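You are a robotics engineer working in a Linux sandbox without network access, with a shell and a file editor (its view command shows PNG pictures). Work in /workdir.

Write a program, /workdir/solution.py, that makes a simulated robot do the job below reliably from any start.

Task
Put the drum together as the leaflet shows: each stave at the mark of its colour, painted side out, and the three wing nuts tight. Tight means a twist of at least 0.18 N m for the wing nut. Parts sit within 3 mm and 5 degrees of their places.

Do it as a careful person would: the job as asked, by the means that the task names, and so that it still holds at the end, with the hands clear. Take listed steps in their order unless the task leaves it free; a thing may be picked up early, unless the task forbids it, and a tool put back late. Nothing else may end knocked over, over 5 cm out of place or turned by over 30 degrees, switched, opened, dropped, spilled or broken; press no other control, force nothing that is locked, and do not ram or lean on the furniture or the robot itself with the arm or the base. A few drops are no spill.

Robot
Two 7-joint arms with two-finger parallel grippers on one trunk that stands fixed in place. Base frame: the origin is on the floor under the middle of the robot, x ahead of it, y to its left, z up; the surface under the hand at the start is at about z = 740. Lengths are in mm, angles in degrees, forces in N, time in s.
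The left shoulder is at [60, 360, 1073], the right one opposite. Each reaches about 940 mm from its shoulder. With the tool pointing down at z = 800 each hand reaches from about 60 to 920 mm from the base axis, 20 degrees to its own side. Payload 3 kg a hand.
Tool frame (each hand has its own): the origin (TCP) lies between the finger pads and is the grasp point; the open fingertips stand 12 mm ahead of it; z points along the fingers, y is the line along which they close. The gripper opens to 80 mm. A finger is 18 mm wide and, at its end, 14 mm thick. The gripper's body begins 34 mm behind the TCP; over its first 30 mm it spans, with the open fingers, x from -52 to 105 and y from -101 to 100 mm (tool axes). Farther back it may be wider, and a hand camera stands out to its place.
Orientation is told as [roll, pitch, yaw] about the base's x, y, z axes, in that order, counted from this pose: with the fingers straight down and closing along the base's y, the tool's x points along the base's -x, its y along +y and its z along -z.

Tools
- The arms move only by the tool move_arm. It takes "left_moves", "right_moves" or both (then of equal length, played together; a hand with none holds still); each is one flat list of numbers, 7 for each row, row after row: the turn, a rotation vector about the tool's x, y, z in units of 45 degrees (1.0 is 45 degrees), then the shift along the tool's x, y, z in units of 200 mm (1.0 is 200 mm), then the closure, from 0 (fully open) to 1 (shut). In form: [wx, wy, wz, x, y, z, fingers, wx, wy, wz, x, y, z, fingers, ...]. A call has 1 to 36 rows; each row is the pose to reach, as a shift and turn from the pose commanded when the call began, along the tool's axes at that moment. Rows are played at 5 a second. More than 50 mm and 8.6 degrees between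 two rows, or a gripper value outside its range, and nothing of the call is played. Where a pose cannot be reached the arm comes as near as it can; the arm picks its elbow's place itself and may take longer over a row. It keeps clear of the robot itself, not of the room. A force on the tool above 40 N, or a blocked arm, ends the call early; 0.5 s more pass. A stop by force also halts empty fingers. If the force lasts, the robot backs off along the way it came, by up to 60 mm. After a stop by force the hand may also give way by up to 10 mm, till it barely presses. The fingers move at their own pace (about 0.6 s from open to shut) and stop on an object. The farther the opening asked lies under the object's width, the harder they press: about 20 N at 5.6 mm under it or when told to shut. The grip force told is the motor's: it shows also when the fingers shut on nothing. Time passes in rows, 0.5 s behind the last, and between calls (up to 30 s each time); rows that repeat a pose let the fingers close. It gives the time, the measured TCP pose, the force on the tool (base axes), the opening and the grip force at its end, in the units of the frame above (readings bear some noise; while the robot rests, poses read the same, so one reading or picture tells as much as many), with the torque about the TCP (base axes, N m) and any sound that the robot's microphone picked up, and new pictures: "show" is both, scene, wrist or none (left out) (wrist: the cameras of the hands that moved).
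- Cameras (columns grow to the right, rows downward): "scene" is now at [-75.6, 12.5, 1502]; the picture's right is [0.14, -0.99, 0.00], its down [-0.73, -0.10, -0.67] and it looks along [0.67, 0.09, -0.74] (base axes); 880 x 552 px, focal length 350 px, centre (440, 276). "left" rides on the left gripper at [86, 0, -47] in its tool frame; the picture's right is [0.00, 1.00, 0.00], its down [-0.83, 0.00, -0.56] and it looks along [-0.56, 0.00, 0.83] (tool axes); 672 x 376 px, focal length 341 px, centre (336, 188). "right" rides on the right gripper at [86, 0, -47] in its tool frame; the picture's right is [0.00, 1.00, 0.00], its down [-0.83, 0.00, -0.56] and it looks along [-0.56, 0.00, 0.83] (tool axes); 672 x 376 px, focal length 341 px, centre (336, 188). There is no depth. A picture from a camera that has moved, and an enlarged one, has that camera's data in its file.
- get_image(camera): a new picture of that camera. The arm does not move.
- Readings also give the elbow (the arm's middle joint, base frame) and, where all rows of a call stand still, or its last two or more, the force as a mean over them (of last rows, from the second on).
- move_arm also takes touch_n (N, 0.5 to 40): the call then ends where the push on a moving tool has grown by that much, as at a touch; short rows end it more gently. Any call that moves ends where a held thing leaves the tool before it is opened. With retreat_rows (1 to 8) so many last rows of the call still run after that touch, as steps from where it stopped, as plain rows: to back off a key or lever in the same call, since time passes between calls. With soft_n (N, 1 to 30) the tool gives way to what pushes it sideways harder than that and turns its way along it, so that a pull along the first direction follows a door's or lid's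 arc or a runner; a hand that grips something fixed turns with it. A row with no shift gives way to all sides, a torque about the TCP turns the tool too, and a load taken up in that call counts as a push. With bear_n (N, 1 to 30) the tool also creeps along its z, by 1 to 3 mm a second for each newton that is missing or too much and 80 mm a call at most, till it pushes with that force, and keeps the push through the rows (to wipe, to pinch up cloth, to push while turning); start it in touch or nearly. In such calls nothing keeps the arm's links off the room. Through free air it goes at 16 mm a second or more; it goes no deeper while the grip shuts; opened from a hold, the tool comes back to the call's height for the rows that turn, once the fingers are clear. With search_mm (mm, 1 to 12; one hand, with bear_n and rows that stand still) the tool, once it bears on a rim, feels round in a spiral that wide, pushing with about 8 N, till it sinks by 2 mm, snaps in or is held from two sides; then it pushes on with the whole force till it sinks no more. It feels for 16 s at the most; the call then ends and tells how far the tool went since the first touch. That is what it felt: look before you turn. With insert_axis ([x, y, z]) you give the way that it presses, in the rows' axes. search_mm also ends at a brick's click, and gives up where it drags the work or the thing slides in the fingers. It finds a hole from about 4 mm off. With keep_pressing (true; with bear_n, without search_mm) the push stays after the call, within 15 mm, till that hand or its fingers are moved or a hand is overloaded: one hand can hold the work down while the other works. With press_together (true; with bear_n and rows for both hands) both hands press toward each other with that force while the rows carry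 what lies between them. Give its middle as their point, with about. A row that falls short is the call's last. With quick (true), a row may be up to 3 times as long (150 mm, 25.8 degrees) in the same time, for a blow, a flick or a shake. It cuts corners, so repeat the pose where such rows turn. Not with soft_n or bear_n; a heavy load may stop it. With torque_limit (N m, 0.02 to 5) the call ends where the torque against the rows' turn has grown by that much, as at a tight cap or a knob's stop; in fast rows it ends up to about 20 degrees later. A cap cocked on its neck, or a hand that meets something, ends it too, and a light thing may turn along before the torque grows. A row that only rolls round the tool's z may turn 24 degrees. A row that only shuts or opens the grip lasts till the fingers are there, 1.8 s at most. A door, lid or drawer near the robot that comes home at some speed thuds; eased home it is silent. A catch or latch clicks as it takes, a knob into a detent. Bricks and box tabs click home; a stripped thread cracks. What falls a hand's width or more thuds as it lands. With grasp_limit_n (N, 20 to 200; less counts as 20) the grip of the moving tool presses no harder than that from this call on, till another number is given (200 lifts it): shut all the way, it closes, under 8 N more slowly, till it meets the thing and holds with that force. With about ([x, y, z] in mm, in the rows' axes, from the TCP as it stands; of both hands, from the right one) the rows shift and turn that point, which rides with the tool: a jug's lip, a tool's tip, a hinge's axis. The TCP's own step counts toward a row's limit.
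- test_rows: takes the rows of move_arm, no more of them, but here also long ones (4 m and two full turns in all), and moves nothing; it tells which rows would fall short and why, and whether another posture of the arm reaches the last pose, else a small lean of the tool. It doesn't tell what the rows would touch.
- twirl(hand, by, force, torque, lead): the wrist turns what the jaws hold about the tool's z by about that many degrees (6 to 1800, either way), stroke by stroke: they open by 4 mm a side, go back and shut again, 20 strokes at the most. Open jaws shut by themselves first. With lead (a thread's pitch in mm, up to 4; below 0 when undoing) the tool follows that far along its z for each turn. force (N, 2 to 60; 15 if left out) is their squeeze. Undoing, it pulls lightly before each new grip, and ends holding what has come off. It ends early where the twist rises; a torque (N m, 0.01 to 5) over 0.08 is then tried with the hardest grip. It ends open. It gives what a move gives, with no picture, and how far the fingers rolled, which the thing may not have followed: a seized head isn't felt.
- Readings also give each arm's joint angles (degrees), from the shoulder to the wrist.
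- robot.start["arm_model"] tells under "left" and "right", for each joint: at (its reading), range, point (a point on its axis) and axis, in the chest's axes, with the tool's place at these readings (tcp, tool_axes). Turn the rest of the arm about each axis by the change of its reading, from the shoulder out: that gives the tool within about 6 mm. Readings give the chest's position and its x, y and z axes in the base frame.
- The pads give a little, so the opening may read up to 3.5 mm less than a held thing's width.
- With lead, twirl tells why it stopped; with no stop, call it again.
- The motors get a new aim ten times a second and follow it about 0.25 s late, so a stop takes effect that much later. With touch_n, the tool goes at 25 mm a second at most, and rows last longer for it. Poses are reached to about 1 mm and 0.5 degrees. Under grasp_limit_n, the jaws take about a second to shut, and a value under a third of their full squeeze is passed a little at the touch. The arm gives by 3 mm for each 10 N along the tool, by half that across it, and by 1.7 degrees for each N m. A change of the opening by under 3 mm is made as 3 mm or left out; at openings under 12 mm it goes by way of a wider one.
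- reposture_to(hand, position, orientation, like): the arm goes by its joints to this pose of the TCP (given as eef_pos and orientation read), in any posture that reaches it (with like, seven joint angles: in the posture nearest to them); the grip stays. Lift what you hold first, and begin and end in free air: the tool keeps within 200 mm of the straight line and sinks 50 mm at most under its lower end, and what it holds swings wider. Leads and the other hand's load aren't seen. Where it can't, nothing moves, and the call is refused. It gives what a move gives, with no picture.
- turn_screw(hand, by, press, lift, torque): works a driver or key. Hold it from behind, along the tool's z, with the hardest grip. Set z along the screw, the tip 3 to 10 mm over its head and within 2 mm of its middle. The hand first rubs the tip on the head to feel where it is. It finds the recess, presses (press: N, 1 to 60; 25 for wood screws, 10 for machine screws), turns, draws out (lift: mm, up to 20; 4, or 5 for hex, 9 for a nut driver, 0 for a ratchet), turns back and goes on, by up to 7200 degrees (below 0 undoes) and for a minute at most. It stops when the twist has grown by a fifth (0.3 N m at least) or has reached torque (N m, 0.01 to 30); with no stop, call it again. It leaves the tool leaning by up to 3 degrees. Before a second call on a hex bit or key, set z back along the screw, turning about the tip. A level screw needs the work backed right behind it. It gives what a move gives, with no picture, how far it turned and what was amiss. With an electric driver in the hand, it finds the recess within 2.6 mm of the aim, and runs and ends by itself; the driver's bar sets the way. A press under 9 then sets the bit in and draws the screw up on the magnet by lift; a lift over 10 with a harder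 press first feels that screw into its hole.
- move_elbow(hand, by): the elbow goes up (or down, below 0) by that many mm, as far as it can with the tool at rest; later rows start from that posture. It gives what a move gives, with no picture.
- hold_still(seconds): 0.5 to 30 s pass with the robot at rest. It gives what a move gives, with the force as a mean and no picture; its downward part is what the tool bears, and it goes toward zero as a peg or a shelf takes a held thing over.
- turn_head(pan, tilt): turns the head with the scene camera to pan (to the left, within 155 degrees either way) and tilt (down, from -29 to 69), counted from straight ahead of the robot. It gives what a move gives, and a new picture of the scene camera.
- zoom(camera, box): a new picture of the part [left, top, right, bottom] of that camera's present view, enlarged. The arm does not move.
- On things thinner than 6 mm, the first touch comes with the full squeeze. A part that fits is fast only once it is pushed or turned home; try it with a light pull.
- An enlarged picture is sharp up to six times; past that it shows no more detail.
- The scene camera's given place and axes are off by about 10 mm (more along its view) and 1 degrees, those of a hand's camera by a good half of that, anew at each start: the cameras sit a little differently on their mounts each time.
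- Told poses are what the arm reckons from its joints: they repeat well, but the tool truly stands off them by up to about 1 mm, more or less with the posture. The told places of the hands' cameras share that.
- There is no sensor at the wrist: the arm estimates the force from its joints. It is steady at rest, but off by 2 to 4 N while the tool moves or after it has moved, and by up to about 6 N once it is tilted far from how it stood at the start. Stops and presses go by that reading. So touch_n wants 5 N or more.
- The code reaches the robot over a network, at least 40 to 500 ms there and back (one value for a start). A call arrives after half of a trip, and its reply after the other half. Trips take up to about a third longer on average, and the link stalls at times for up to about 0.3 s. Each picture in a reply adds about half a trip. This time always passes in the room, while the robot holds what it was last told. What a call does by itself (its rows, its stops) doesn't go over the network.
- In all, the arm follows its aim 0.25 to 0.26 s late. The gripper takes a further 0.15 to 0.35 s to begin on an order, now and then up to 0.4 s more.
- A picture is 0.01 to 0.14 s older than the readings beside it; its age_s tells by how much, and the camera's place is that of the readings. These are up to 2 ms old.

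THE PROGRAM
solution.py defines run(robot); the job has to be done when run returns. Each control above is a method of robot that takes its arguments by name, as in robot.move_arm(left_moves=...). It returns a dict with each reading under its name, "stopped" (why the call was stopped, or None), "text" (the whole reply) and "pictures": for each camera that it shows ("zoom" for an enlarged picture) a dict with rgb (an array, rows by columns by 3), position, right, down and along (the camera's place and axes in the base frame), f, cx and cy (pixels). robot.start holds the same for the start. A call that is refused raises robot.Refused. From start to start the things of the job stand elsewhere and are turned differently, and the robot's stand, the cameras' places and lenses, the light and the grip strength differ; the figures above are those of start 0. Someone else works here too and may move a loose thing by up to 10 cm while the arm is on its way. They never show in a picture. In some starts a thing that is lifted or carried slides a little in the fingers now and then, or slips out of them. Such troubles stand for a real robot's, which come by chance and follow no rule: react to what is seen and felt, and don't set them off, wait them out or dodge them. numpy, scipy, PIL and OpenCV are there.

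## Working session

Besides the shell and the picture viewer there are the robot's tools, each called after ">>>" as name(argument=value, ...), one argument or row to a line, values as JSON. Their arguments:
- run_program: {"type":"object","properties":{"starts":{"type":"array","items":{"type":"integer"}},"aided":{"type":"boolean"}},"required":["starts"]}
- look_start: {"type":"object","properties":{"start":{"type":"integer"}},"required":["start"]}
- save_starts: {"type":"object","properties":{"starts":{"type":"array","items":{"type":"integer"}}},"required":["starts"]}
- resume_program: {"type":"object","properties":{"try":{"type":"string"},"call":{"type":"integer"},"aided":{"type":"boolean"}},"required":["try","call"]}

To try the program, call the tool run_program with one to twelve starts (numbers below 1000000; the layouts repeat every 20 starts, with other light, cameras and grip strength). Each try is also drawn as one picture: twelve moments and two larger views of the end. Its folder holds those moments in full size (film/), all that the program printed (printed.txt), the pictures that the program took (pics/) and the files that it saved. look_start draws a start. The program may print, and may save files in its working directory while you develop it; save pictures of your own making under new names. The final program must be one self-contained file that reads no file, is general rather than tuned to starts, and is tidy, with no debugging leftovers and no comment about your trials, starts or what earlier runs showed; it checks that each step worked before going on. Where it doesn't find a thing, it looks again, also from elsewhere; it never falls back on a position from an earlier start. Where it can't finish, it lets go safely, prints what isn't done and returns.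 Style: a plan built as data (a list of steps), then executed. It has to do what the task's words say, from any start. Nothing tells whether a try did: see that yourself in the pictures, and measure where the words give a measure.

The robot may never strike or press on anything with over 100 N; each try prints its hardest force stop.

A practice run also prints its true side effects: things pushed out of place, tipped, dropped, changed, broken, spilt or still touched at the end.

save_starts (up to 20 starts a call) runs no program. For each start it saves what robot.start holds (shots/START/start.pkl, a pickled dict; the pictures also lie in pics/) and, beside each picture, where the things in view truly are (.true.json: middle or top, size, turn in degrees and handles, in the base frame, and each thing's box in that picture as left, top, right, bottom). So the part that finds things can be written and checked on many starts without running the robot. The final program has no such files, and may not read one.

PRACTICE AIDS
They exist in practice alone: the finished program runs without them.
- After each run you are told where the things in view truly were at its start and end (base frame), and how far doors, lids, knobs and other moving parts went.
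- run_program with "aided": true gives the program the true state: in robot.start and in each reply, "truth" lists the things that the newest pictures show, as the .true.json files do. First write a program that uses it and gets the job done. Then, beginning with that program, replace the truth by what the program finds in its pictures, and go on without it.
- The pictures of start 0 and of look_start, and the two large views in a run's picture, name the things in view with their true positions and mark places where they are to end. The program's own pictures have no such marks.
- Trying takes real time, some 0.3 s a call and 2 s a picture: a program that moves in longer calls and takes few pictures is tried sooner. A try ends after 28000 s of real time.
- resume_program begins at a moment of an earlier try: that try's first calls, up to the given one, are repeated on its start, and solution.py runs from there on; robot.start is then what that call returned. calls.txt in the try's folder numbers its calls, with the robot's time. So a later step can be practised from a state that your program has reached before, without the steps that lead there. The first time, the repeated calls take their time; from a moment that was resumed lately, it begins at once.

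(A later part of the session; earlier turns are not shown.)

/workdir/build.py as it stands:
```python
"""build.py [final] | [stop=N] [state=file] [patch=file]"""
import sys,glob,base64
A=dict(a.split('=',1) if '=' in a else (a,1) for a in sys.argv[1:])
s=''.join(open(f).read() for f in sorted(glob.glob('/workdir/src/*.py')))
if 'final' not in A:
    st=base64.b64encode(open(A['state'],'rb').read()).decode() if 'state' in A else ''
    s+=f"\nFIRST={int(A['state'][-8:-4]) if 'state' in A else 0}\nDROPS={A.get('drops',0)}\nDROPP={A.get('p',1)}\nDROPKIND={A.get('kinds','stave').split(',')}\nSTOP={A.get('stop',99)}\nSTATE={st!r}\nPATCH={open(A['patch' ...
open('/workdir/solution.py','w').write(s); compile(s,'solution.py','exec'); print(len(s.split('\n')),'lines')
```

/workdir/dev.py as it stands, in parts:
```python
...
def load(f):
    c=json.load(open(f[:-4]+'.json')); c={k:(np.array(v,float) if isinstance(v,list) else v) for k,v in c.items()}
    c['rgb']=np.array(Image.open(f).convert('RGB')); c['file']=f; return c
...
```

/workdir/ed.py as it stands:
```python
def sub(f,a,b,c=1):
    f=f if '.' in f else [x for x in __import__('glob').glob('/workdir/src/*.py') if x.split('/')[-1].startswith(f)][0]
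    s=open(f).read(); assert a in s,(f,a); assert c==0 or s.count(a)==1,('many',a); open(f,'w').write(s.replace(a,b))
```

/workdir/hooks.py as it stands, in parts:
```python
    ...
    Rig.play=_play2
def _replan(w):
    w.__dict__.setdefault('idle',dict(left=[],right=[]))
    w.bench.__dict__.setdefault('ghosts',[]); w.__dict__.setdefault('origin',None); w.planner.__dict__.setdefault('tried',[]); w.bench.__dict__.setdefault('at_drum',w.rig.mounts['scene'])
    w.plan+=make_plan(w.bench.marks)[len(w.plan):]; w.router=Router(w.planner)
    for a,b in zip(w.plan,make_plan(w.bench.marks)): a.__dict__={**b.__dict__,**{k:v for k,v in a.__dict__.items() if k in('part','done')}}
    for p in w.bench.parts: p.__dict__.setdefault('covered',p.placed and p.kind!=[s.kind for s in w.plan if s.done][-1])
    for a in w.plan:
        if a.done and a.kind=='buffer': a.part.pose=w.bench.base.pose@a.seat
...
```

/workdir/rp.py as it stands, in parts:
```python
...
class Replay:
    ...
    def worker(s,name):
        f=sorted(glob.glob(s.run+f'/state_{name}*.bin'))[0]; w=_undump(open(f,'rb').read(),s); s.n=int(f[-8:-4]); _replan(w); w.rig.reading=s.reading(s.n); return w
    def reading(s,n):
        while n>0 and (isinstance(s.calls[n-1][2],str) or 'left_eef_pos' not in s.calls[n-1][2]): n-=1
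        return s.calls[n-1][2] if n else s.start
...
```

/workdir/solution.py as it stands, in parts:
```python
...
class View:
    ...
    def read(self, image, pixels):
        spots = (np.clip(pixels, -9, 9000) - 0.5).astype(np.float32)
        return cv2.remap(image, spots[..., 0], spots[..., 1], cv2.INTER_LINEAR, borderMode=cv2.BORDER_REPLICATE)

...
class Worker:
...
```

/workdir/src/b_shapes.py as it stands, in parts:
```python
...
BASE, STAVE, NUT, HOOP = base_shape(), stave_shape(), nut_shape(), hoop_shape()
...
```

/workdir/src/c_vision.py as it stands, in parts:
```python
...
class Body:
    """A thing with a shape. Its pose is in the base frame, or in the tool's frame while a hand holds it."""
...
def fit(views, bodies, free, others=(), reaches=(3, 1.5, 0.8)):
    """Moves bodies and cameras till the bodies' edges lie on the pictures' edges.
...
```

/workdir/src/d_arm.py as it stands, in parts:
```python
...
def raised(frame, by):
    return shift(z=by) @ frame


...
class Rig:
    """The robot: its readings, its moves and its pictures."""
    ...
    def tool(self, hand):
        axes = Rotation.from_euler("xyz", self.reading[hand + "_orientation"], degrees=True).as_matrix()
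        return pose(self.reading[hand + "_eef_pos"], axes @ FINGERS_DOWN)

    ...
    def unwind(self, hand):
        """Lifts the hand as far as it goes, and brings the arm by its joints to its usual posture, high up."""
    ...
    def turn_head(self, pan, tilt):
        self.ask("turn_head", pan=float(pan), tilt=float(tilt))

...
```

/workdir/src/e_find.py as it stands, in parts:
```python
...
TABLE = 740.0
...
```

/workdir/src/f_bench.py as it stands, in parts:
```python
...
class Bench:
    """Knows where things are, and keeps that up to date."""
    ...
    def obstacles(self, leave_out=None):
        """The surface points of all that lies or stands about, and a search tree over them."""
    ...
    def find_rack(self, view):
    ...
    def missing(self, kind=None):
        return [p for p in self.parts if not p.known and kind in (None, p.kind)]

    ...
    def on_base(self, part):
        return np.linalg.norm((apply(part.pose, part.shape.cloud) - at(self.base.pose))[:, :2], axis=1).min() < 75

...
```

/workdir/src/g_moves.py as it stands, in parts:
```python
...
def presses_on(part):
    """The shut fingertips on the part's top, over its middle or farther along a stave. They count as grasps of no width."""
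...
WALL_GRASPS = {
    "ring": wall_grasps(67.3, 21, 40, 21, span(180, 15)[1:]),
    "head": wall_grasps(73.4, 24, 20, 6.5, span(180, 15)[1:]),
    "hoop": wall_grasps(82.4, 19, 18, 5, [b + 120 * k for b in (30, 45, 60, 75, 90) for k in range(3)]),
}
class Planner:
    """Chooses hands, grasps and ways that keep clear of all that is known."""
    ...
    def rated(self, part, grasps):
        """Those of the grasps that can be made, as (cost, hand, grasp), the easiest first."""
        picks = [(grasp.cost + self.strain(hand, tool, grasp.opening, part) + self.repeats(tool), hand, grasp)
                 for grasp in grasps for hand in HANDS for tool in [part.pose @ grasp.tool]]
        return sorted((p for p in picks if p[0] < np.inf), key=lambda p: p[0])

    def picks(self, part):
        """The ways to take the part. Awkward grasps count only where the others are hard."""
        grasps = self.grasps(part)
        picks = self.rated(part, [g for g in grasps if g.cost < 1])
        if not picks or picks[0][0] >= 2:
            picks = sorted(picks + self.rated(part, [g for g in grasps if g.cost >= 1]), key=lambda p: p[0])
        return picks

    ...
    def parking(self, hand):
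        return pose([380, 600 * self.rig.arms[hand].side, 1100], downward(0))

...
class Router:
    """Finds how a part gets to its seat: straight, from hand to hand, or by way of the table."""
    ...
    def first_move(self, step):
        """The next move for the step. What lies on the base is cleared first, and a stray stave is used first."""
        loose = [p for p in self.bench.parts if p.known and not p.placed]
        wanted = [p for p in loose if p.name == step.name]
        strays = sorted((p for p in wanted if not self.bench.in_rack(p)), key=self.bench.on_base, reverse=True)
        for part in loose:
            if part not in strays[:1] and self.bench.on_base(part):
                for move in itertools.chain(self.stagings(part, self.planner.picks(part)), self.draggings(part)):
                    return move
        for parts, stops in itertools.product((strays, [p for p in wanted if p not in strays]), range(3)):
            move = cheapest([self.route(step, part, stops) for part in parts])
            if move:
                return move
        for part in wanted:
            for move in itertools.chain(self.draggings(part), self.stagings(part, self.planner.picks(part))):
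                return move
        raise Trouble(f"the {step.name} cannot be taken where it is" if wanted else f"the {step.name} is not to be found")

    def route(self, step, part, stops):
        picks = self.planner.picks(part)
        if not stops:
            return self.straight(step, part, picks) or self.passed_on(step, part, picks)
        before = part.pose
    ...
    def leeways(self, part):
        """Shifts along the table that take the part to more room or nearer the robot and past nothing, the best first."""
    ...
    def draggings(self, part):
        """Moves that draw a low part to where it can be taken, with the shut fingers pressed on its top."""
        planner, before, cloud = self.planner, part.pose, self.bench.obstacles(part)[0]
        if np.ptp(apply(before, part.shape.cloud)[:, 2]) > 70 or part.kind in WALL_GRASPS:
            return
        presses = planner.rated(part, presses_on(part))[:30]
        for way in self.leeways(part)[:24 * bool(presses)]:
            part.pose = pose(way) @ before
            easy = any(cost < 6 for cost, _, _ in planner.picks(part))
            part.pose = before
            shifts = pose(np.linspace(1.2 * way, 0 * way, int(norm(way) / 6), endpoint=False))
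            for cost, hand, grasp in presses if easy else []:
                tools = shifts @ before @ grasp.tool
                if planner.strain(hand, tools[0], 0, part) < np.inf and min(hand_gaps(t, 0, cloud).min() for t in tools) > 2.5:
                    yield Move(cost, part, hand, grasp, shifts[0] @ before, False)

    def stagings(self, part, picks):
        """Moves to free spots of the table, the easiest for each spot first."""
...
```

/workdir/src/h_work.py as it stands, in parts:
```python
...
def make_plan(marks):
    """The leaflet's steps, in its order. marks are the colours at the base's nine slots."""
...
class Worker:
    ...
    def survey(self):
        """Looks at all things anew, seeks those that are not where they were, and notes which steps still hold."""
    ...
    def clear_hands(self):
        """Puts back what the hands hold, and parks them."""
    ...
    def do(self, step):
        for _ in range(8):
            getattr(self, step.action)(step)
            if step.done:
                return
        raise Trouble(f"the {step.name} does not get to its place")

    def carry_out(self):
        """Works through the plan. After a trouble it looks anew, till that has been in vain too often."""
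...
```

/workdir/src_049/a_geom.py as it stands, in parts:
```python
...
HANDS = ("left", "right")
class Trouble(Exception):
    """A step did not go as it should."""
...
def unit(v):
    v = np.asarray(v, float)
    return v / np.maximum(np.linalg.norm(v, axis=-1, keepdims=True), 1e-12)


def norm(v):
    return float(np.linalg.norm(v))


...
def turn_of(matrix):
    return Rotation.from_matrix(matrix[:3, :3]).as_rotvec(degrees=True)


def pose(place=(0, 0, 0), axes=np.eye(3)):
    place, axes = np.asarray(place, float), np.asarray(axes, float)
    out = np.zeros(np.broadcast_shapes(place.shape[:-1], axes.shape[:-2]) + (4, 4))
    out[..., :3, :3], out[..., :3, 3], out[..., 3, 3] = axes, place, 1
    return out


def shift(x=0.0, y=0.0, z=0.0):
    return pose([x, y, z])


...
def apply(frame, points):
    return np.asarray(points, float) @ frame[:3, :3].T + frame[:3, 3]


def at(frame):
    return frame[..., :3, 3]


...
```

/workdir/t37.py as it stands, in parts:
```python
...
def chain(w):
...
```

```bash
cd /workdir && cat ed.py ls2.py rp.py | head -90; python ls2.py 051_start5 0 60 | cut -c1-220
```

```text
def sub(f,a,b,c=1):
    f=f if '.' in f else [x for x in __import__('glob').glob('/workdir/src/*.py') if x.split('/')[-1].startswith(f)][0]
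    s=open(f).read(); assert a in s,(f,a); assert c==0 or s.count(a)==1,('many',a); open(f,'w').write(s.replace(a,b))
import sys,re
L=open(f'/workdir/runs/{sys.argv[1]}/log.txt').read().split('\n'); a=int(sys.argv[2]) if len(sys.argv)>2 else 0; n=int(sys.argv[3]) if len(sys.argv)>3 else 60
out=[]
for l in L:
    if not re.search(r'^==|first_move|TROUBLE|INJECT|identify|sightings|  drag',l) or 'injected' in l: continue
    l=re.sub(r'\s+',' ',l).replace('[ ','[').replace(' ]',']').replace('.0,',',').replace('.0]',']').replace('. ',' ').replace('.]',']').replace(', ',' ')
    l=re.sub(r'\(\d+\.\ds\)','',l).replace('first_move','MV').replace('sightings','S').replace(' stave','')
    if 'identify' in l: l=' id '+re.sub(r'(-?\d+)\.\d+',r'\1',l.split('identify')[1].split('z')[0])+'z'+l.split(' z')[1]
    if l.startswith(' S'): l=l[:l.index('(',l.index('(')+1)+24] if l.count('(')>1 else l
    out.append(l.strip()[:150])
print(len(out)); print('\n'.join(out[a:a+n]))
"""offline replay: from rp import *; R=Replay(run); w=R.worker(step) ..."""
OFFLINE=True; STOP=99; STATE=''; PATCH=''
exec(open('/workdir/dv.py').read())
exec(open('/workdir/hooks.py').read())
import zlib
class End(Exception): pass
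class Replay:
    class Refused(Exception): pass
    def __init__(s,run):
        s.run=run if run.startswith('/') else '/workdir/runs/'+run; s.calls=[]
        with open(s.run+'/calls.pkl','rb') as f:
            s._start=pickle.load(f)
            while True:
                try: s.calls.append(pickle.load(f))
                except Exception: break
        s.files=sorted(glob.glob(s.run+'/pics/*.png')); s.crc={}; s.n=0; s.i=0
        c=s.run+'/crc.pkl'
        if os.path.exists(c): s.crc=pickle.load(open(c,'rb'))
        else:
            for f in s.files: s.crc[zlib.crc32(np.ascontiguousarray(np.array(Image.open(f).convert('RGB'))).tobytes())]=f
            pickle.dump(s.crc,open(c,'wb'))
        s.start=s.fill(s._start); s.n=s._start.get('first',0); s.calls=[('none',{},s._start)]*s.n+s.calls
    def fill(s,o):
        if isinstance(o,dict): return {k:((np.array(Image.open(s.crc[v[1]]).convert('RGB')) if v[1] in s.crc else np.zeros((552,880,3),np.uint8)) if k=='rgb' else s.fill(v)) for k,v in o.items()}
        return o
    def __getattr__(s,name):
        if name.startswith('_'): raise AttributeError(name)
        def call(**k):
            if s.n>=len(s.calls): raise End('no more calls')
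            nm,kk,r=s.calls[s.n]
            if nm!=name: raise End(f'call {s.n+1} differs: {nm} vs {name}')
            s.n+=1
            if isinstance(r,str): raise s.Refused(r)
            return s.fill(r)
        return call
    def states(s): return sorted(os.path.basename(f) for f in glob.glob(s.run+'/state_*.bin'))
    def worker(s,name):
        f=sorted(glob.glob(s.run+f'/state_{name}*.bin'))[0]; w=_undump(open(f,'rb').read(),s); s.n=int(f[-8:-4]); _replan(w); w.rig.reading=s.reading(s.n); return w
    def reading(s,n):
        while n>0 and (isinstance(s.calls[n-1][2],str) or 'left_eef_pos' not in s.calls[n-1][2]): n-=1
        return s.calls[n-1][2] if n else s.start
    def view(s,w,n):
        """the picture of call n, with the worker's mounts"""
        nm,k,r=s.calls[n-1]; w.rig.reading=s.reading(n); r=s.fill(r); cam=list(r['pictures'])[0]
        return w.rig.view(r['pictures'][cam],k['camera'] if cam=='zoom' else cam)
    def mosaic(s,w,n):
        """the overview whose first tile is call n"""
        tiles=[]; m=n
        while m<=len(s.calls) and s.calls[m-1][0]=='zoom' and abs(np.diff(s.calls[m-1][1]['box'][::2])[0]-220)<1e-6: tiles.append(s.calls[m-1]); m+=1
        ys=sorted({t[1]['box'][1] for t in tiles}); rows=[[s.fill(t[2])['pictures']['zoom'] for t in tiles if t[1]['box'][1]==y] for y in ys]
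        w.rig.reading=s.reading(n)
        return w.rig.view(dict(rows[0][0],rgb=np.vstack([np.hstack([t['rgb'] for t in r]) for r in rows])),'scene')
    def list(s,a=0,b=9999):
        print(' '.join(f"{i+1}:{c[1].get('camera','')[:1].upper() if c[0]=='get_image' else 'Z' if c[1]['camera']=='scene' else 'z'}" for i,c in enumerate(s.calls) if c[0] in('zoom','get_image') and a<=i+1<=b))
def tile(ims,cols,wh=(400,300)):
    out=[]
    for im in ims:
        k=min(wh[0]/im.shape[1],wh[1]/im.shape[0]); im=cv2.resize(im,None,fx=k,fy=k,interpolation=cv2.INTER_AREA)[:wh[1],:wh[0]]
        out.append(np.pad(im,((0,wh[1]-im.shape[0]),(0,wh[0]-im.shape[1]),(0,0))))
    out+=[0*out[0]]*(-len(out)%cols)
    Image.fromarray(np.vstack([np.hstack(out[i:i+cols]) for i in range(0,len(out),cols)])).save('/workdir/v/a.png')
186
S ring 1 area [640 60] [(0.69 [526 -210 750]) (0.35 [704 -205 750]) (0
id  ring [526 -210 739 -0 -0 0] z [-0 0 1] y [-0.02 1 -0]
S hoop 1 area [640 60] [(0.78 [533 260 749]) (0.4 [708 -197 748]) (0.
id  hoop [532 259 740 -0 0 30] z [0 0 1] y [-0.5 0.87 -0]
S head 1 area [640 60] [(0.62 [713 -200 751]) (0.44 [704 -196 751]) (0
id  head [712 -199 739 -0 0 -0] z [0 0 1] y [0.01 1 -0]
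S buffer 1 area [640 60] [(0.76 [585 -322 746]) (0.75 [573 -361 746]) (0
id  buffer [584 -322 739 -0 -0 71] z [-0 0 1] y [-0.95 0.31 -0]
id  buffer [572 -361 739 0 0 49] z [0.01 -0 1] y [-0.76 0.65 0.01]
id  buffer [507 -331 739 -0 -0 55] z [-0 0.01 1] y [-0.83 0.56 -0.01]
S nut 1 area [640 60] [(0.52 [629 -381 748]) (0.51 [677 -320 748]) (0
id  nut [637 -385 748 -113 26 111] z [-0.9 0.44 -0.02] y [-0.44 -0.9 -0]
id  nut [675 -311 748 59 74 -60] z [0.22 -0.98 0.01] y [0.98 0.22 -0]
id  nut [918 -286 747 -82 60 81] z [-0.3 0.96 -0.01] y [-0.96 -0.3 -0]
== step 0 red call 26 t 39.1
MV red [715 356 879 0 0 93] 2.41 left grasp [0 0 -4 0 12 0] seat
INJECT [715.1 356.8 899.7]
== survey call 32 t 62.1
== step 0 red call 43 t 78.1
MV red [709 353 904 1 3 92] 1.74 left grasp [0 0 -4 0 12 0] seat
!! TROUBLE the red is not where it was
== survey call 45 t 84.0
S 3 area [631 5] [(0.24 [379 127 746]) (0.22 [829 -148 779]) (0
S 3 area [379 127] [(0.33 [297 33 748]) (0.26 [345 29 741]) (0.2
S 3 area [706 352] [(0.65 [715 356 816]) (0.38 [715 356 826]) (0.
!! TROUBLE there is no way for the left arm
S 2 area [715 356] [(0.65 [714 356 816]) (0.65 [714 356 816]) (0.
id  [714 355 880 0 -0 93] z [-0 -0 1] y [-1 -0.06 -0]
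== step 0 red call 80 t 163.0
MV red [811 283 879 0 0 93] 2.67 left grasp [0 0 -4 0 12 0] seat
INJECT [666.4 65.6 970.7]
== survey call 91 t 188.7
S 3 area [631 5] [(0.34 [700 120 770]) (0.31 [705 128 769]) (0.
!! TROUBLE there is no way for the left arm
S 2 area [700 120] [(0.27 [704 128 775]) (0.26 [699 120 774]) (0.
S 3 area [723 200] [(0.35 [700 120 773]) (0.25 [877 69 768]) (0.2
!! TROUBLE there is no way for the left arm
S 2 area [700 120] [(0.58 [734 213 820]) (0.5 [736 215 830]) (0.3
id  [745 225 882 -0 17 93] z [0.17 0.2 0.97] y [-0.98 -0.06 0.19]
S 3 area [877 69] [(0.19 [920 38 872]) (0.19 [925 42 864]) (0.1
S 3 area [740 320] [(0.24 [688 465 748]) (0.24 [713 465 749]) (0.
!! TROUBLE there is no way for the left arm
S 2 area [688 465] [(0.28 [691 466 749]) (0.28 [691 466 749]) (0.
S 3 area [740 20] [(0.49 [700 120 773]) (0.43 [705 128 774]) (0.
!! TROUBLE there is no way for the left arm
S 2 area [700 120] [(0.44 [700 120 774]) (0.44 [700 120 774]) (0.
S 3 area [480 320] [(0.42 [709 131 771]) (0.28 [711 127 767]) (0.
!! TROUBLE there is no way for the left arm
S 2 area [709 131] [(0.5 [704 128 775]) (0.5 [704 128 775]) (0.5
!! TROUBLE the left arm fell short: out of reach
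S 2 area [345 247] [(0.28 [335 149 745]) (0.28 [335 149 745]) (0.
S 3 area [711 376] [(0.26 [748 376 746]) (0.24 [758 379 750]) (0.
S 3 area [480 20] [(0.48 [702 121 771]) (0.43 [704 128 774]) (0.
S 3 area [284 -4] [(0.22 [356 93 768]) (0.18 [355 93 767]) (0.1
S 3 area [683 120] [(0.45 [699 120 774]) (0.45 [699 120 774]) (0.
S 3 area [345 -4] [(0.28 [386 96 753]) (0.25 [386 97 753]) (0.2
S 3 area [740 -280] [(0.28 [914 -146 859]) (0.25 [892 -142 874]) (0
S 3 area [914 -146] [(0.16 [863 -124 766]) (0.15 [862 -134 766]) (0
S 3 area [892 -142] [(0.24 [870 -105 762]) (0.22 [870 -115 762]) (0
S 3 area [739 -334] [(0.25 [738 -335 740]) (0.25 [831 -413 762]) (0
```

```bash
cd /workdir && python ls2.py 051_start5 60 200 | grep -v '^S \|no way' | cut -c1-160 | head -50; grep -n "does not go in" runs/051_start5/log.txt | head
```

```text
186
!! TROUBLE the right arm fell short: out of reach
== step 0 red call 289 t 667.1
MV red [714 356 881 0 -0 93] 2.71 left grasp [0 0 -4 -19 0 179] seat
!! TROUBLE the red does not go in
== survey call 489 t 972.7
== step 0 red call 602 t 1277.1
MV red [714 357 879 -1 -2 94] 3.28 left grasp [0 0 -4 0 12 0] seat
== step 1 red call 674 t 1393.5
MV red [770 204 879 0 0 93] 3.54 left grasp [-0 3 -3 -16 -16 -89] ('stage' [450 34 788 67 -24 -36])
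INJECT [453.2 36.2 788.8]
== survey call 684 t 1415.3
== step 1 red call 776 t 1658.0
MV red [437 47 787 64 -32 -41] 2.06 left grasp [0 7 -27 -27 -24 -90] seat
!! TROUBLE the red is not where it was
== survey call 779 t 1676.5
== step 1 red call 864 t 1907.3
MV red [435 44 787 64 -33 -39] 3.16 left grasp [0 7 -27 -28 -23 -91] seat
!! TROUBLE the red is not where it was
== survey call 867 t 1925.0
id  [525 -570 749 67 70 68] z [1 0.01 -0] y [0 0.03 1]
== step 1 red call 982 t 2245.8
!! TROUBLE the red is not to be found
== survey call 982 t 2245.8
== step 1 red call 1076 t 2525.6
!! TROUBLE the red is not to be found
== survey call 1076 t 2525.6
id  [525 -569 750 66 69 69] z [1 0.02 0.03] y [-0.03 0.02 1]
== step 1 red call 1184 t 2846.2
!! TROUBLE the red is not to be found
635:!! TROUBLE the red stave does not go in
```

```bash
cd /workdir && cp -r src src_052 && cat > e1.py <<'EOF'
from ed import sub
sub('g_','''            if part not in strays[:1] and self.bench.on_base(part):
                for move in itertools.chain(self.stagings(part, self.planner.picks(part)), self.draggings(part)):
                    return move
''','''            if part not in strays[:1] and self.bench.on_base(part) and (move := self.shifting(part)):
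                return move
''')
sub('g_','''        for part in wanted:
            for move in itertools.chain(self.draggings(part), self.stagings(part, self.planner.picks(part))):
                return move
        raise Trouble(f"the {step.name} cannot be taken where it is" if wanted else f"the {step.name} is not to be found")
''','''        for part in wanted:
            if move := self.shifting(part):
                return move
        raise Trouble(f"the {step.name} cannot be taken where it is" if wanted else f"the {step.name} is not to be found")

    def shifting(self, part):
        """Any move that brings the part to more room, or None."""
        return next(itertools.chain(self.stagings(part, self.planner.picks(part)), self.draggings(part)), None)
''')
sub('g_','''        """Moves that draw a low part to where it can be taken, with the shut fingers pressed on its top."""
        planner, before, cloud = self.planner, part.pose, self.bench.obstacles(part)[0]
        if np.ptp(apply(before, part.shape.cloud)[:, 2]) > 70 or part.kind in WALL_GRASPS:
            return
        presses = planner.rated(part, presses_on(part))[:30]
        for way in self.leeways(part)[:24 * bool(presses)]:
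            part.pose = pose(way) @ before
            easy = any(cost < 6 for cost, _, _ in planner.picks(part))
            part.pose = before
            shifts = pose(np.linspace(1.2 * way, 0 * way, int(norm(way) / 6), endpoint=False))
            for cost, hand, grasp in presses if easy else []:
''','''        """Moves that draw a low part, with the shut fingers pressed on its top, to where it can be taken or else a bit that way."""
        planner, before, cloud = self.planner, part.pose, self.bench.obstacles(part)[0]
        if np.ptp(apply(before, part.shape.cloud)[:, 2]) > 70 or part.kind in WALL_GRASPS:
            return

        def frees(way):
            part.pose = pose(way) @ before
            picks, part.pose = planner.picks(part), before
            return bool(picks) and picks[0][0] < 6

        presses = planner.rated(part, presses_on(part))[:30]
        ways = self.leeways(part)[:24 * bool(presses)]
        for way in itertools.chain(filter(frees, ways), 18 * unit(ways)):
            shifts = pose(np.linspace(1.2 * way, 0 * way, int(norm(way) / 6), endpoint=False))
            for cost, hand, grasp in presses:
''')
EOF
python e1.py && cat src/a_geom.py | sed -n 1,116p; grep -n "head pan" runs/047_start137/calls.txt | head -2; python - <<'EOF'
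import pickle
s=pickle.load(open('/workdir/shots/0/start.pkl','rb')); print([k for k in s]); print(s['head pan, tilt'])
EOF
```

```text
"""Puts the drum together: staves, bearing ring, head, hoop, buffers and wing nuts.

Every part has a model of its edges, which is fitted to the pictures of the scene camera and of
the hands' cameras. Lengths are in mm and angles in degrees; a pose is a 4 x 4 matrix.
"""
import contextlib
import itertools

import cv2
import numpy as np
from scipy import ndimage
from scipy.optimize import least_squares
from scipy.spatial import cKDTree
from scipy.spatial.transform import Rotation

# ---------------------------------------------------------------- geometry

X, Y, Z = np.eye(3)
FINGERS_DOWN = np.diag([-1.0, 1.0, -1.0])
HANDS = ("left", "right")


class Trouble(Exception):
    """A step did not go as it should."""


def other(hand):
    return HANDS[hand == "left"]


def unit(v):
    v = np.asarray(v, float)
    return v / np.maximum(np.linalg.norm(v, axis=-1, keepdims=True), 1e-12)


def norm(v):
    return float(np.linalg.norm(v))


def turn(vector):
    return Rotation.from_rotvec(vector, degrees=True).as_matrix()


def turn_of(matrix):
    return Rotation.from_matrix(matrix[:3, :3]).as_rotvec(degrees=True)


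def pose(place=(0, 0, 0), axes=np.eye(3)):
    place, axes = np.asarray(place, float), np.asarray(axes, float)
    out = np.zeros(np.broadcast_shapes(place.shape[:-1], axes.shape[:-2]) + (4, 4))
    out[..., :3, :3], out[..., :3, 3], out[..., 3, 3] = axes, place, 1
    return out


def shift(x=0.0, y=0.0, z=0.0):
    return pose([x, y, z])


def spin(axis, angle):
    return pose(axes=turn(np.multiply.outer(angle, axis)))


def inv(frame):
    return np.linalg.inv(frame)


def apply(frame, points):
    return np.asarray(points, float) @ frame[:3, :3].T + frame[:3, 3]


def at(frame):
    return frame[..., :3, 3]


def heading(v):
    return float(np.degrees(np.arctan2(v[1], v[0])))


def angle(a, b):
    return float(np.degrees(np.arccos(np.clip(unit(a) @ unit(b), -1, 1))))


def wrap(degrees, period=360):
    return (degrees + period / 2) % period - period / 2


def polar(r, degrees, z=0.0):
    a = np.radians(degrees)
    return np.stack(np.broadcast_arrays(r * np.cos(a), r * np.sin(a), float(z)), -1)


def swing(a, b):
    """The shortest turn that takes direction a to direction b, as a rotation vector."""
    return unit(np.cross(a, b)) * angle(a, b)


def level(frame):
    """The frame with its z set upright."""
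    return pose(at(frame), turn(swing(frame[:3, 2], Z)) @ frame[:3, :3])


def span(reach, step):
    n = int(round(reach / step))
    return np.arange(-n, n + 1) * float(step)


def grid(*axes):
    return np.stack(np.meshgrid(*[np.atleast_1d(a) for a in axes], indexing="ij"), -1).reshape(-1, len(axes))


def varied(frame, pivot, offsets):
    """The frame, shifted and turned by each row of offsets in the axes of pivot."""
    offsets = np.asarray(offsets, float)
    return pivot @ pose(offsets[..., :3], turn(offsets[..., 3:])) @ inv(pivot) @ frame


['stopped', 'text', 'clock', 'left_eef_pos', 'left_orientation', 'left_contact_force', 'left_moment', 'left_gripper_width', 'left_gripper_force', 'left_joint angles', 'left_elbow', 'right_eef_pos', 'right_orientation', 'right_contact_force', 'right_moment', 'right_gripper_width', 'right_gripper_force', 'right_joint angles', 'right_elbow', 'chest position', 'chest axes', 'head pan, tilt', 'pictures', 'arm_model']
[8.1, 47.7]
```

```bash
cd /workdir && cat > e2.py <<'EOF'
from ed import sub
sub('h_','''        self.rig = Rig(robot)
        self.bench = Bench(self.rig)
        self.planner = Planner(self.rig, self.bench)
        self.router = Router(self.planner)
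        self.plan, self.origin, self.idle = [], None, {hand: [] for hand in HANDS}

    # ---- looking

    def prepare(self):
        """Finds the base, sets the three cameras right on it, finds the parts and makes the plan."""
        rig, bench = self.rig, self.bench
        for hand in HANDS:
            start = rig.tool(hand)
            rig.move(hand, raised(start, max(1100 - start[2, 3], 0)), self.planner.parking(hand), step=45)
        wide''','''        self.rig = Rig(robot)
        self.bench = Bench(self.rig)
        self.planner = Planner(self.rig, self.bench)
        self.router = Router(self.planner)
        self.plan, self.origin, self.idle = [], None, {hand: [] for hand in HANDS}

    # ---- looking

    def prepare(self):
        """Makes the plan. Where the things are not found, it looks again with the head turned."""
        rig, (pan, tilt) = self.rig, self.rig.reading["head pan, tilt"]
        for aside in 0, -9, 9, -4:
            with reported():
                if aside:
                    rig.turn_head(pan + aside, tilt)
                for hand in HANDS:
                    self.planner.retire(hand)
                self.explore()
                self.plan = make_plan(self.bench.marks)
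                return
            self.bench.forget()

    def explore(self):
        """Finds the base, sets the three cameras right on it and finds the parts."""
        rig, bench = self.rig, self.bench
        wide''')
sub('h_','''seen_base))
        self.plan = make_plan(bench.marks)
''','''seen_base))
''')
sub('h_','''        for attempt in range(20):
            try:
                if attempt:
                    self.survey()
                for step in self.plan:
                    if not step.done:
                        self.do(step)
                return
            except Trouble as trouble:
                print(trouble)
''','''        for attempt in range(20):
            with reported():
                if attempt or self.bench.missing():
                    self.survey()
                for step in self.plan:
                    if not step.done:
                        self.do(step)
                return
''')
sub('h_','''    worker.prepare()
    worker.carry_out()
    worker.clear_hands()
    print("not done:", [step.name for step in worker.plan if not step.done])
''','''    worker.prepare()
    if not worker.plan:
        print("Nothing is done: the parts of the drum were not found.")
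        return
    worker.carry_out()
    with reported():
        worker.clear_hands()
    undone = [step.name for step in worker.plan if not step.done]
    print("Not done: " + ", ".join(undone) if undone else "The drum is put together.")
''')
sub('h_','''        for hand in sorted(HANDS, key=lambda h: -self.rig.tool(h)[2, 3]):
            self.planner.park(hand)
''','''        for hand in sorted(HANDS, key=lambda h: -self.rig.tool(h)[2, 3]):
            try:
                self.planner.park(hand)
            except Trouble:
                self.rig.unwind(hand)
                self.planner.retire(hand)
''')
sub('g_','''    def park(self, hand):
''','''    def retire(self, hand):
        """Parks a hand that is above all things."""
        start = self.rig.tool(hand)
        self.rig.move(hand, raised(start, max(1100 - start[2, 3], 0)), self.parking(hand), step=45)

    def park(self, hand):
''')
sub('a_','''def other(hand):''','''@contextlib.contextmanager
def reported():
    """Leaves the block at a trouble, and tells of it."""
    try:
        yield
    except Trouble as trouble:
        print(trouble)


def other(hand):''')
sub('f_','''        self.rig, self.floor = rig, TABLE
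        self.base = Body("base", BASE, shift(z=TABLE))
''','''        self.rig = rig
        self.forget()

    def forget(self):
        self.floor, self.base = TABLE, Body("base", BASE, shift(z=TABLE))
''')
sub('f_','''(None, None, None), rig.mounts["scene"]''','''(None, None, None), self.rig.mounts["scene"]
        for mount in self.rig.mounts.values():
            mount.pose = np.eye(4)''')
sub('f_','''        fit([view], [self.base], {mount: (mount.pose, [10, 10, 20, 1, 1, 1])})
''','''        fit([view], [self.base], {mount: (mount.pose, [10, 10, 20, 1, 1, 1])})
        if norm(at(mount.pose)) > 70 or norm(turn_of(mount.pose)) > 5:
            raise Trouble("the cameras disagree about the base")
''')
sub('f_','''        self.find_rack(view)
''','''        self.find_rack(view)
        for seen in self.marks, [p.colour for p in self.parts]:
            if any(seen.count(colour) != 3 for colour in COLOURS):
                raise Trouble("the colours of the marks and staves are not clear")
''')
sub('h_','''for colour in ("red", "white", "blue") for slot''','''for colour in COLOURS for slot''')
sub('b_','''STAVE_LENGTH, TENON, PITCH =''','''COLOURS = ("red", "white", "blue")
STAVE_LENGTH, TENON, PITCH =''')
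EOF
python e2.py && sed -n 1,140p src/c_vision.py; grep -h take_stock runs/04[0-7]*/log.txt | cut -c1-75 | sort -u | awk 'NR%2' | head -30
```

```text
# ---------------------------------------------------------------- vision

ROUND = ("ring", "head", "buffer")


class Body:
    """A thing with a shape. Its pose is in the base frame, or in the tool's frame while a hand holds it."""

    def __init__(self, kind, shape, frame, hand=None):
        self.kind, self.shape, self.pose, self.hand = kind, shape, frame, hand
        self.colour, self.known, self.placed, self.covered = None, True, False, False

    @property
    def name(self):
        return f"{self.colour} {self.kind}" if self.colour else self.kind


class Mount:
    """How a camera truly sits, from where it is told to be and in its own axes."""

    def __init__(self, frame=np.eye(4)):
        self.pose = frame


class View:
    """A picture, with the poses of the tools, and the fingers and arms as they stood at its time."""

    def __init__(self, picture, mount, tools=None, fingers=(), arms=()):
        self.rgb = np.asarray(picture["rgb"])
        self.f, self.centre = float(picture["f"]), np.array([picture["cx"], picture["cy"]], float)
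        u, _, v = np.linalg.svd(np.column_stack([picture[k] for k in ("right", "down", "along")]))
        self.told, self.mount, self.tools = pose(picture["position"], u @ v), mount, tools or {}
        self.fingers, self.arms = list(fingers), list(arms)
        self.size = np.array(self.rgb.shape[1::-1])
        self.image = cv2.GaussianBlur(np.sqrt(self.rgb.astype(np.float32) + 8) * 20, (0, 0), 0.6)
        self.fields, self.explained = {}, None

    @property
    def pose(self):
        return self.told @ self.mount.pose

    def carrier(self, body):
        return self.tools[body.hand] if body.hand else np.eye(4)

    def pixels(self, local):
        return self.centre + self.f * local[..., :2] / np.maximum(local[..., 2:], 1)

    def project(self, points):
        return self.pixels(apply(inv(self.pose), points))

    def inside(self, pixels, margin=3):
        return ((pixels > margin) & (pixels < self.size - margin)).all(-1)

    def rays(self, pixels):
        flat = (np.asarray(pixels, float) - self.centre) / self.f
        return np.concatenate([flat, np.ones_like(flat[..., :1])], -1) @ self.pose[:3, :3].T

    def on_level(self, pixels, height):
        rays = self.rays(pixels)
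        return at(self.pose) + rays * (height - self.pose[2, 3]) / np.minimum(rays[..., 2:], -1e-3)

    def scale(self, point):
        """Pixels to the mm at that point."""
        return self.f / max(apply(inv(self.pose), point)[2], 30)

    def read(self, image, pixels):
        spots = (np.clip(pixels, -9, 9000) - 0.5).astype(np.float32)
        return cv2.remap(image, spots[..., 0], spots[..., 1], cv2.INTER_LINEAR, borderMode=cv2.BORDER_REPLICATE)

    def edge_map(self):
        """The picture's edges, with their direction as a doubled angle, so that clutter cancels."""
        slopes = [cv2.Sobel(cv2.GaussianBlur(self.image, (0, 0), 0.9), cv2.CV_16S, *order, scale=2) for order in ((1, 0), (0, 1))]
        xx, yy, xy = (np.einsum("ijk,ijk->ij", slopes[a], slopes[b], dtype=np.float32) / 768 for a, b in ((0, 0), (1, 1), (0, 1)))
        power = np.sqrt(xx + yy) + 1e-6
        floor = max(2.5 * float(np.median(power[::3, ::3])), 1.2)
        weight = (cv2.Canny(*slopes, 16 * floor, 24 * floor, L2gradient=True) > 0) * np.minimum(1, power / (2 * floor)) / power ** 2
        edges = np.dstack([(xx - yy) * weight, 2 * xy * weight])
        if self.explained is not None:
            edges[(edges * self.explained).sum(2) > 60 * np.hypot(edges[..., 0], edges[..., 1])] = 0
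        return edges

    def field(self, blur):
        """Nearness to the edges."""
        blur = round(1.3 ** round(np.log(max(blur, 1)) / np.log(1.3)), 2)
        if blur not in self.fields:
            edges = self.fields[0] if self.fields else self.edge_map()
            field = cv2.GaussianBlur(edges, (0, 0), blur) * np.float32(2.5 * blur)
            field /= np.maximum(1, np.hypot(field[..., :1], field[..., 1:]))
            self.fields = {**dict(list(self.fields.items())[-2:]), 0: edges, blur: field}
        return self.fields[blur]

    def agreement(self, points, blur):
        """How well each row of points, which lie along a straight line, runs along the picture's edges."""
        pixels = self.project(points)
        near = self.read(self.field(blur * self.scale(points[len(points) // 2, 0])), pixels)
        return ((near * doubled(pixels[:, -1:] - pixels[:, :1])).sum(2) * self.inside(pixels)).mean(1)

    def discount(self, bodies, others, width=1.2):
        """From now on, leaves out the picture's edges that lie within that width of these bodies' edges."""
        self.fields, self.explained = {}, np.zeros(self.rgb.shape[:2] + (2,), np.int8)
        for body in bodies:
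            edges, frame = self.showing(body, others), self.carrier(body) @ body.pose
            ends = [self.project(apply(frame, edges[:, 0] + by * edges[:, 1])) for by in (-3, 3)]
            thickness = max(round(2 * width * self.scale(apply(frame, body.shape.cloud.mean(0)))), 2)
            for first, last, way in zip(*(np.int32(16 * end - 8).tolist() for end in ends), doubled(ends[1] - ends[0])):
                cv2.line(self.explained, first, last, (100 * way).tolist(), thickness, shift=4)

    def hidden(self, points, bodies, own=None):
        """Which points lie behind the solids of these bodies or behind the robot."""
        eye, out = at(self.pose), np.zeros(len(points), bool)
        for body in list(bodies) + self.fingers + self.arms:
            if not body.shape.solids or not body.known or not len(points):
                continue
            back = inv(self.carrier(body) @ body.pose)
            planes = np.concatenate(body.shape.solids)
            first = np.cumsum([0] + [len(s) for s in body.shape.solids[:-1]])
            source = apply(back, eye)
            rays = apply(back, points) - source
            middle = body.shape.cloud.mean(0)
            size = np.linalg.norm(body.shape.cloud - middle, axis=1).max() + 3
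            near = np.linalg.norm(np.cross(unit(rays), middle - source), axis=1) < size
            if near.any():
                room = -planes[:, 3] - planes[:, :3] @ source - (0.3 if body is own else 0)
                slope = rays[near] @ planes[:, :3].T
                reach = room / np.where(abs(slope) < 1e-9, 1e-9, slope)
                enter = np.maximum.reduceat(np.where(slope <= -1e-9, reach, 0), first, 1)
                leave = np.minimum.reduceat(np.where(slope > -1e-9, reach, 0.997), first, 1)
                out[near] |= (np.maximum(enter, 0) < np.minimum(leave, 0.997)).any(1)
        return out

    def showing(self, body, others):
        """The body's edge samples that this view should show."""
        frame = self.carrier(body) @ body.pose
        edges = body.shape.edges
        keep = facing(edges, body.shape.smooth, apply(inv(frame), at(self.pose)))
        local = apply(inv(self.pose) @ frame, edges[:, 0])
        edges = edges[keep & self.inside(self.pixels(local)) & (local[:, 2] > 20)]
        blockers = [b for b in others if b is not body] + [body]
        return edges[~self.hidden(apply(frame, edges[:, 0]), blockers, body)]

  take_stock [  0.04  -4.37 -10.95  -0.83  -0.05  -0.44] ['blue', 'red', 'w
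  take_stock [  2.23   8.44 -22.19  -0.27   0.67  -0.59] ['blue', 'red', 'w
  take_stock [ -1.4  -11.83  12.07  -0.22   0.67  -0.47] ['blue', 'red', 'w
  take_stock [ -1.88   1.11 -12.21   0.54   0.13  -0.96] ['blue', 'red', 'w
  take_stock [ 0.02 -8.54 -5.19 -1.06 -0.52 -0.52] ['blue', 'red', 'white',
  take_stock [ 2.34 -5.41 21.74  0.42  0.2  -0.02] ['blue', 'red', 'white',
  take_stock [ 4.33  5.89 13.81  0.26 -0.65 -0.01] ['blue', 'red', 'white',
  take_stock [ 6.68  2.23 -1.28  0.19  0.12 -1.88] ['blue', 'red', 'white',
  take_stock [ 7.77 -7.54 12.4  -0.45  1.29  0.1 ] ['blue', 'red', 'white',
  take_stock [-1.18  4.24 -7.09 -1.52 -0.33 -1.29] ['blue', 'red', 'white',
  take_stock [-1.97  0.36  3.57 -0.73  0.58 -1.27] ['blue', 'red', 'white',
  take_stock [-14.68   2.62  -4.26  -0.25  -0.13   0.2 ] ['blue', 'red', 'w
  take_stock [-2.56 -4.49  1.73  0.42 -0.68  0.64] ['blue', 'red', 'white',
  take_stock [-6.63 -0.86  3.96 -0.78  0.84 -0.97] ['blue', 'red', 'white',
  take_stock [-8.6   2.81  6.4  -0.54 -0.31  0.21] ['blue', 'red', 'white',
```

```bash
cd /workdir && python - <<'EOF'
s=open('hooks.py').read()
s=s.replace("def _replan(w):","""if globals().get('FAIL1'):
    _ex=Worker.explore; _n1=[0]
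    def _ex2(s):
        _ex(s); _n1[0]+=1
        if _n1[0]==1: raise Trouble('forced second look')
    Worker.explore=_ex2
def _replan(w):""")
open('hooks.py','w').write(s)
s=open('build.py').read()
s=s.replace("\\nDROPP=","\\nFAIL1={A.get('fail1',0)}\\nDROPP=")
open('build.py','w').write(s)
EOF
python build.py && python -m pyflakes solution.py 2>/dev/null | head; timeout 500 python t49.py 2>&1 | sed -n 1,7p | cut -c1-250
```

```text
2582 lines
['state_00_0029.bin', 'state_00_0054.bin', 'state_00_0092.bin', 'state_01_0114.bin', 'state_01_0142.bin', 'state_02_0161.bin', 'state_02_0175.bin', 'state_02_0192.bin', 'state_02_0209.bin', 'state_02_0226.bin', 'state_02_0243.bin', 'state_99_0036.bin
[543.14 180.91 743.7  -77.28 -58.62  61.68] [ 0.   -0.05 -1.  ] [-0.98  0.22 -0.01]
0
[(1.5354854828863238, 'right', array([552., 180., 765., -65.,  18., 137.])), (2.041132548854013, 'right', array([552., 179., 765., -72.,   9., 150.]))]
[[-54.0, 12.0], [20.0, -4.0], [34.0, -8.0], [54.0, -12.0], [4.0, 20.0], [-127.0, 29.0], [78.0, -18.0], [-67.0, 43.0], [37.0, 40.0], [127.0, -29.0]]
5.058816432952881 (2.561132548854013, 'right', array([552.09, 179.02, 764.63, -71.55,   9.42, 150.01]), array([-21.07,   4.76,   0.  ]))
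2
```

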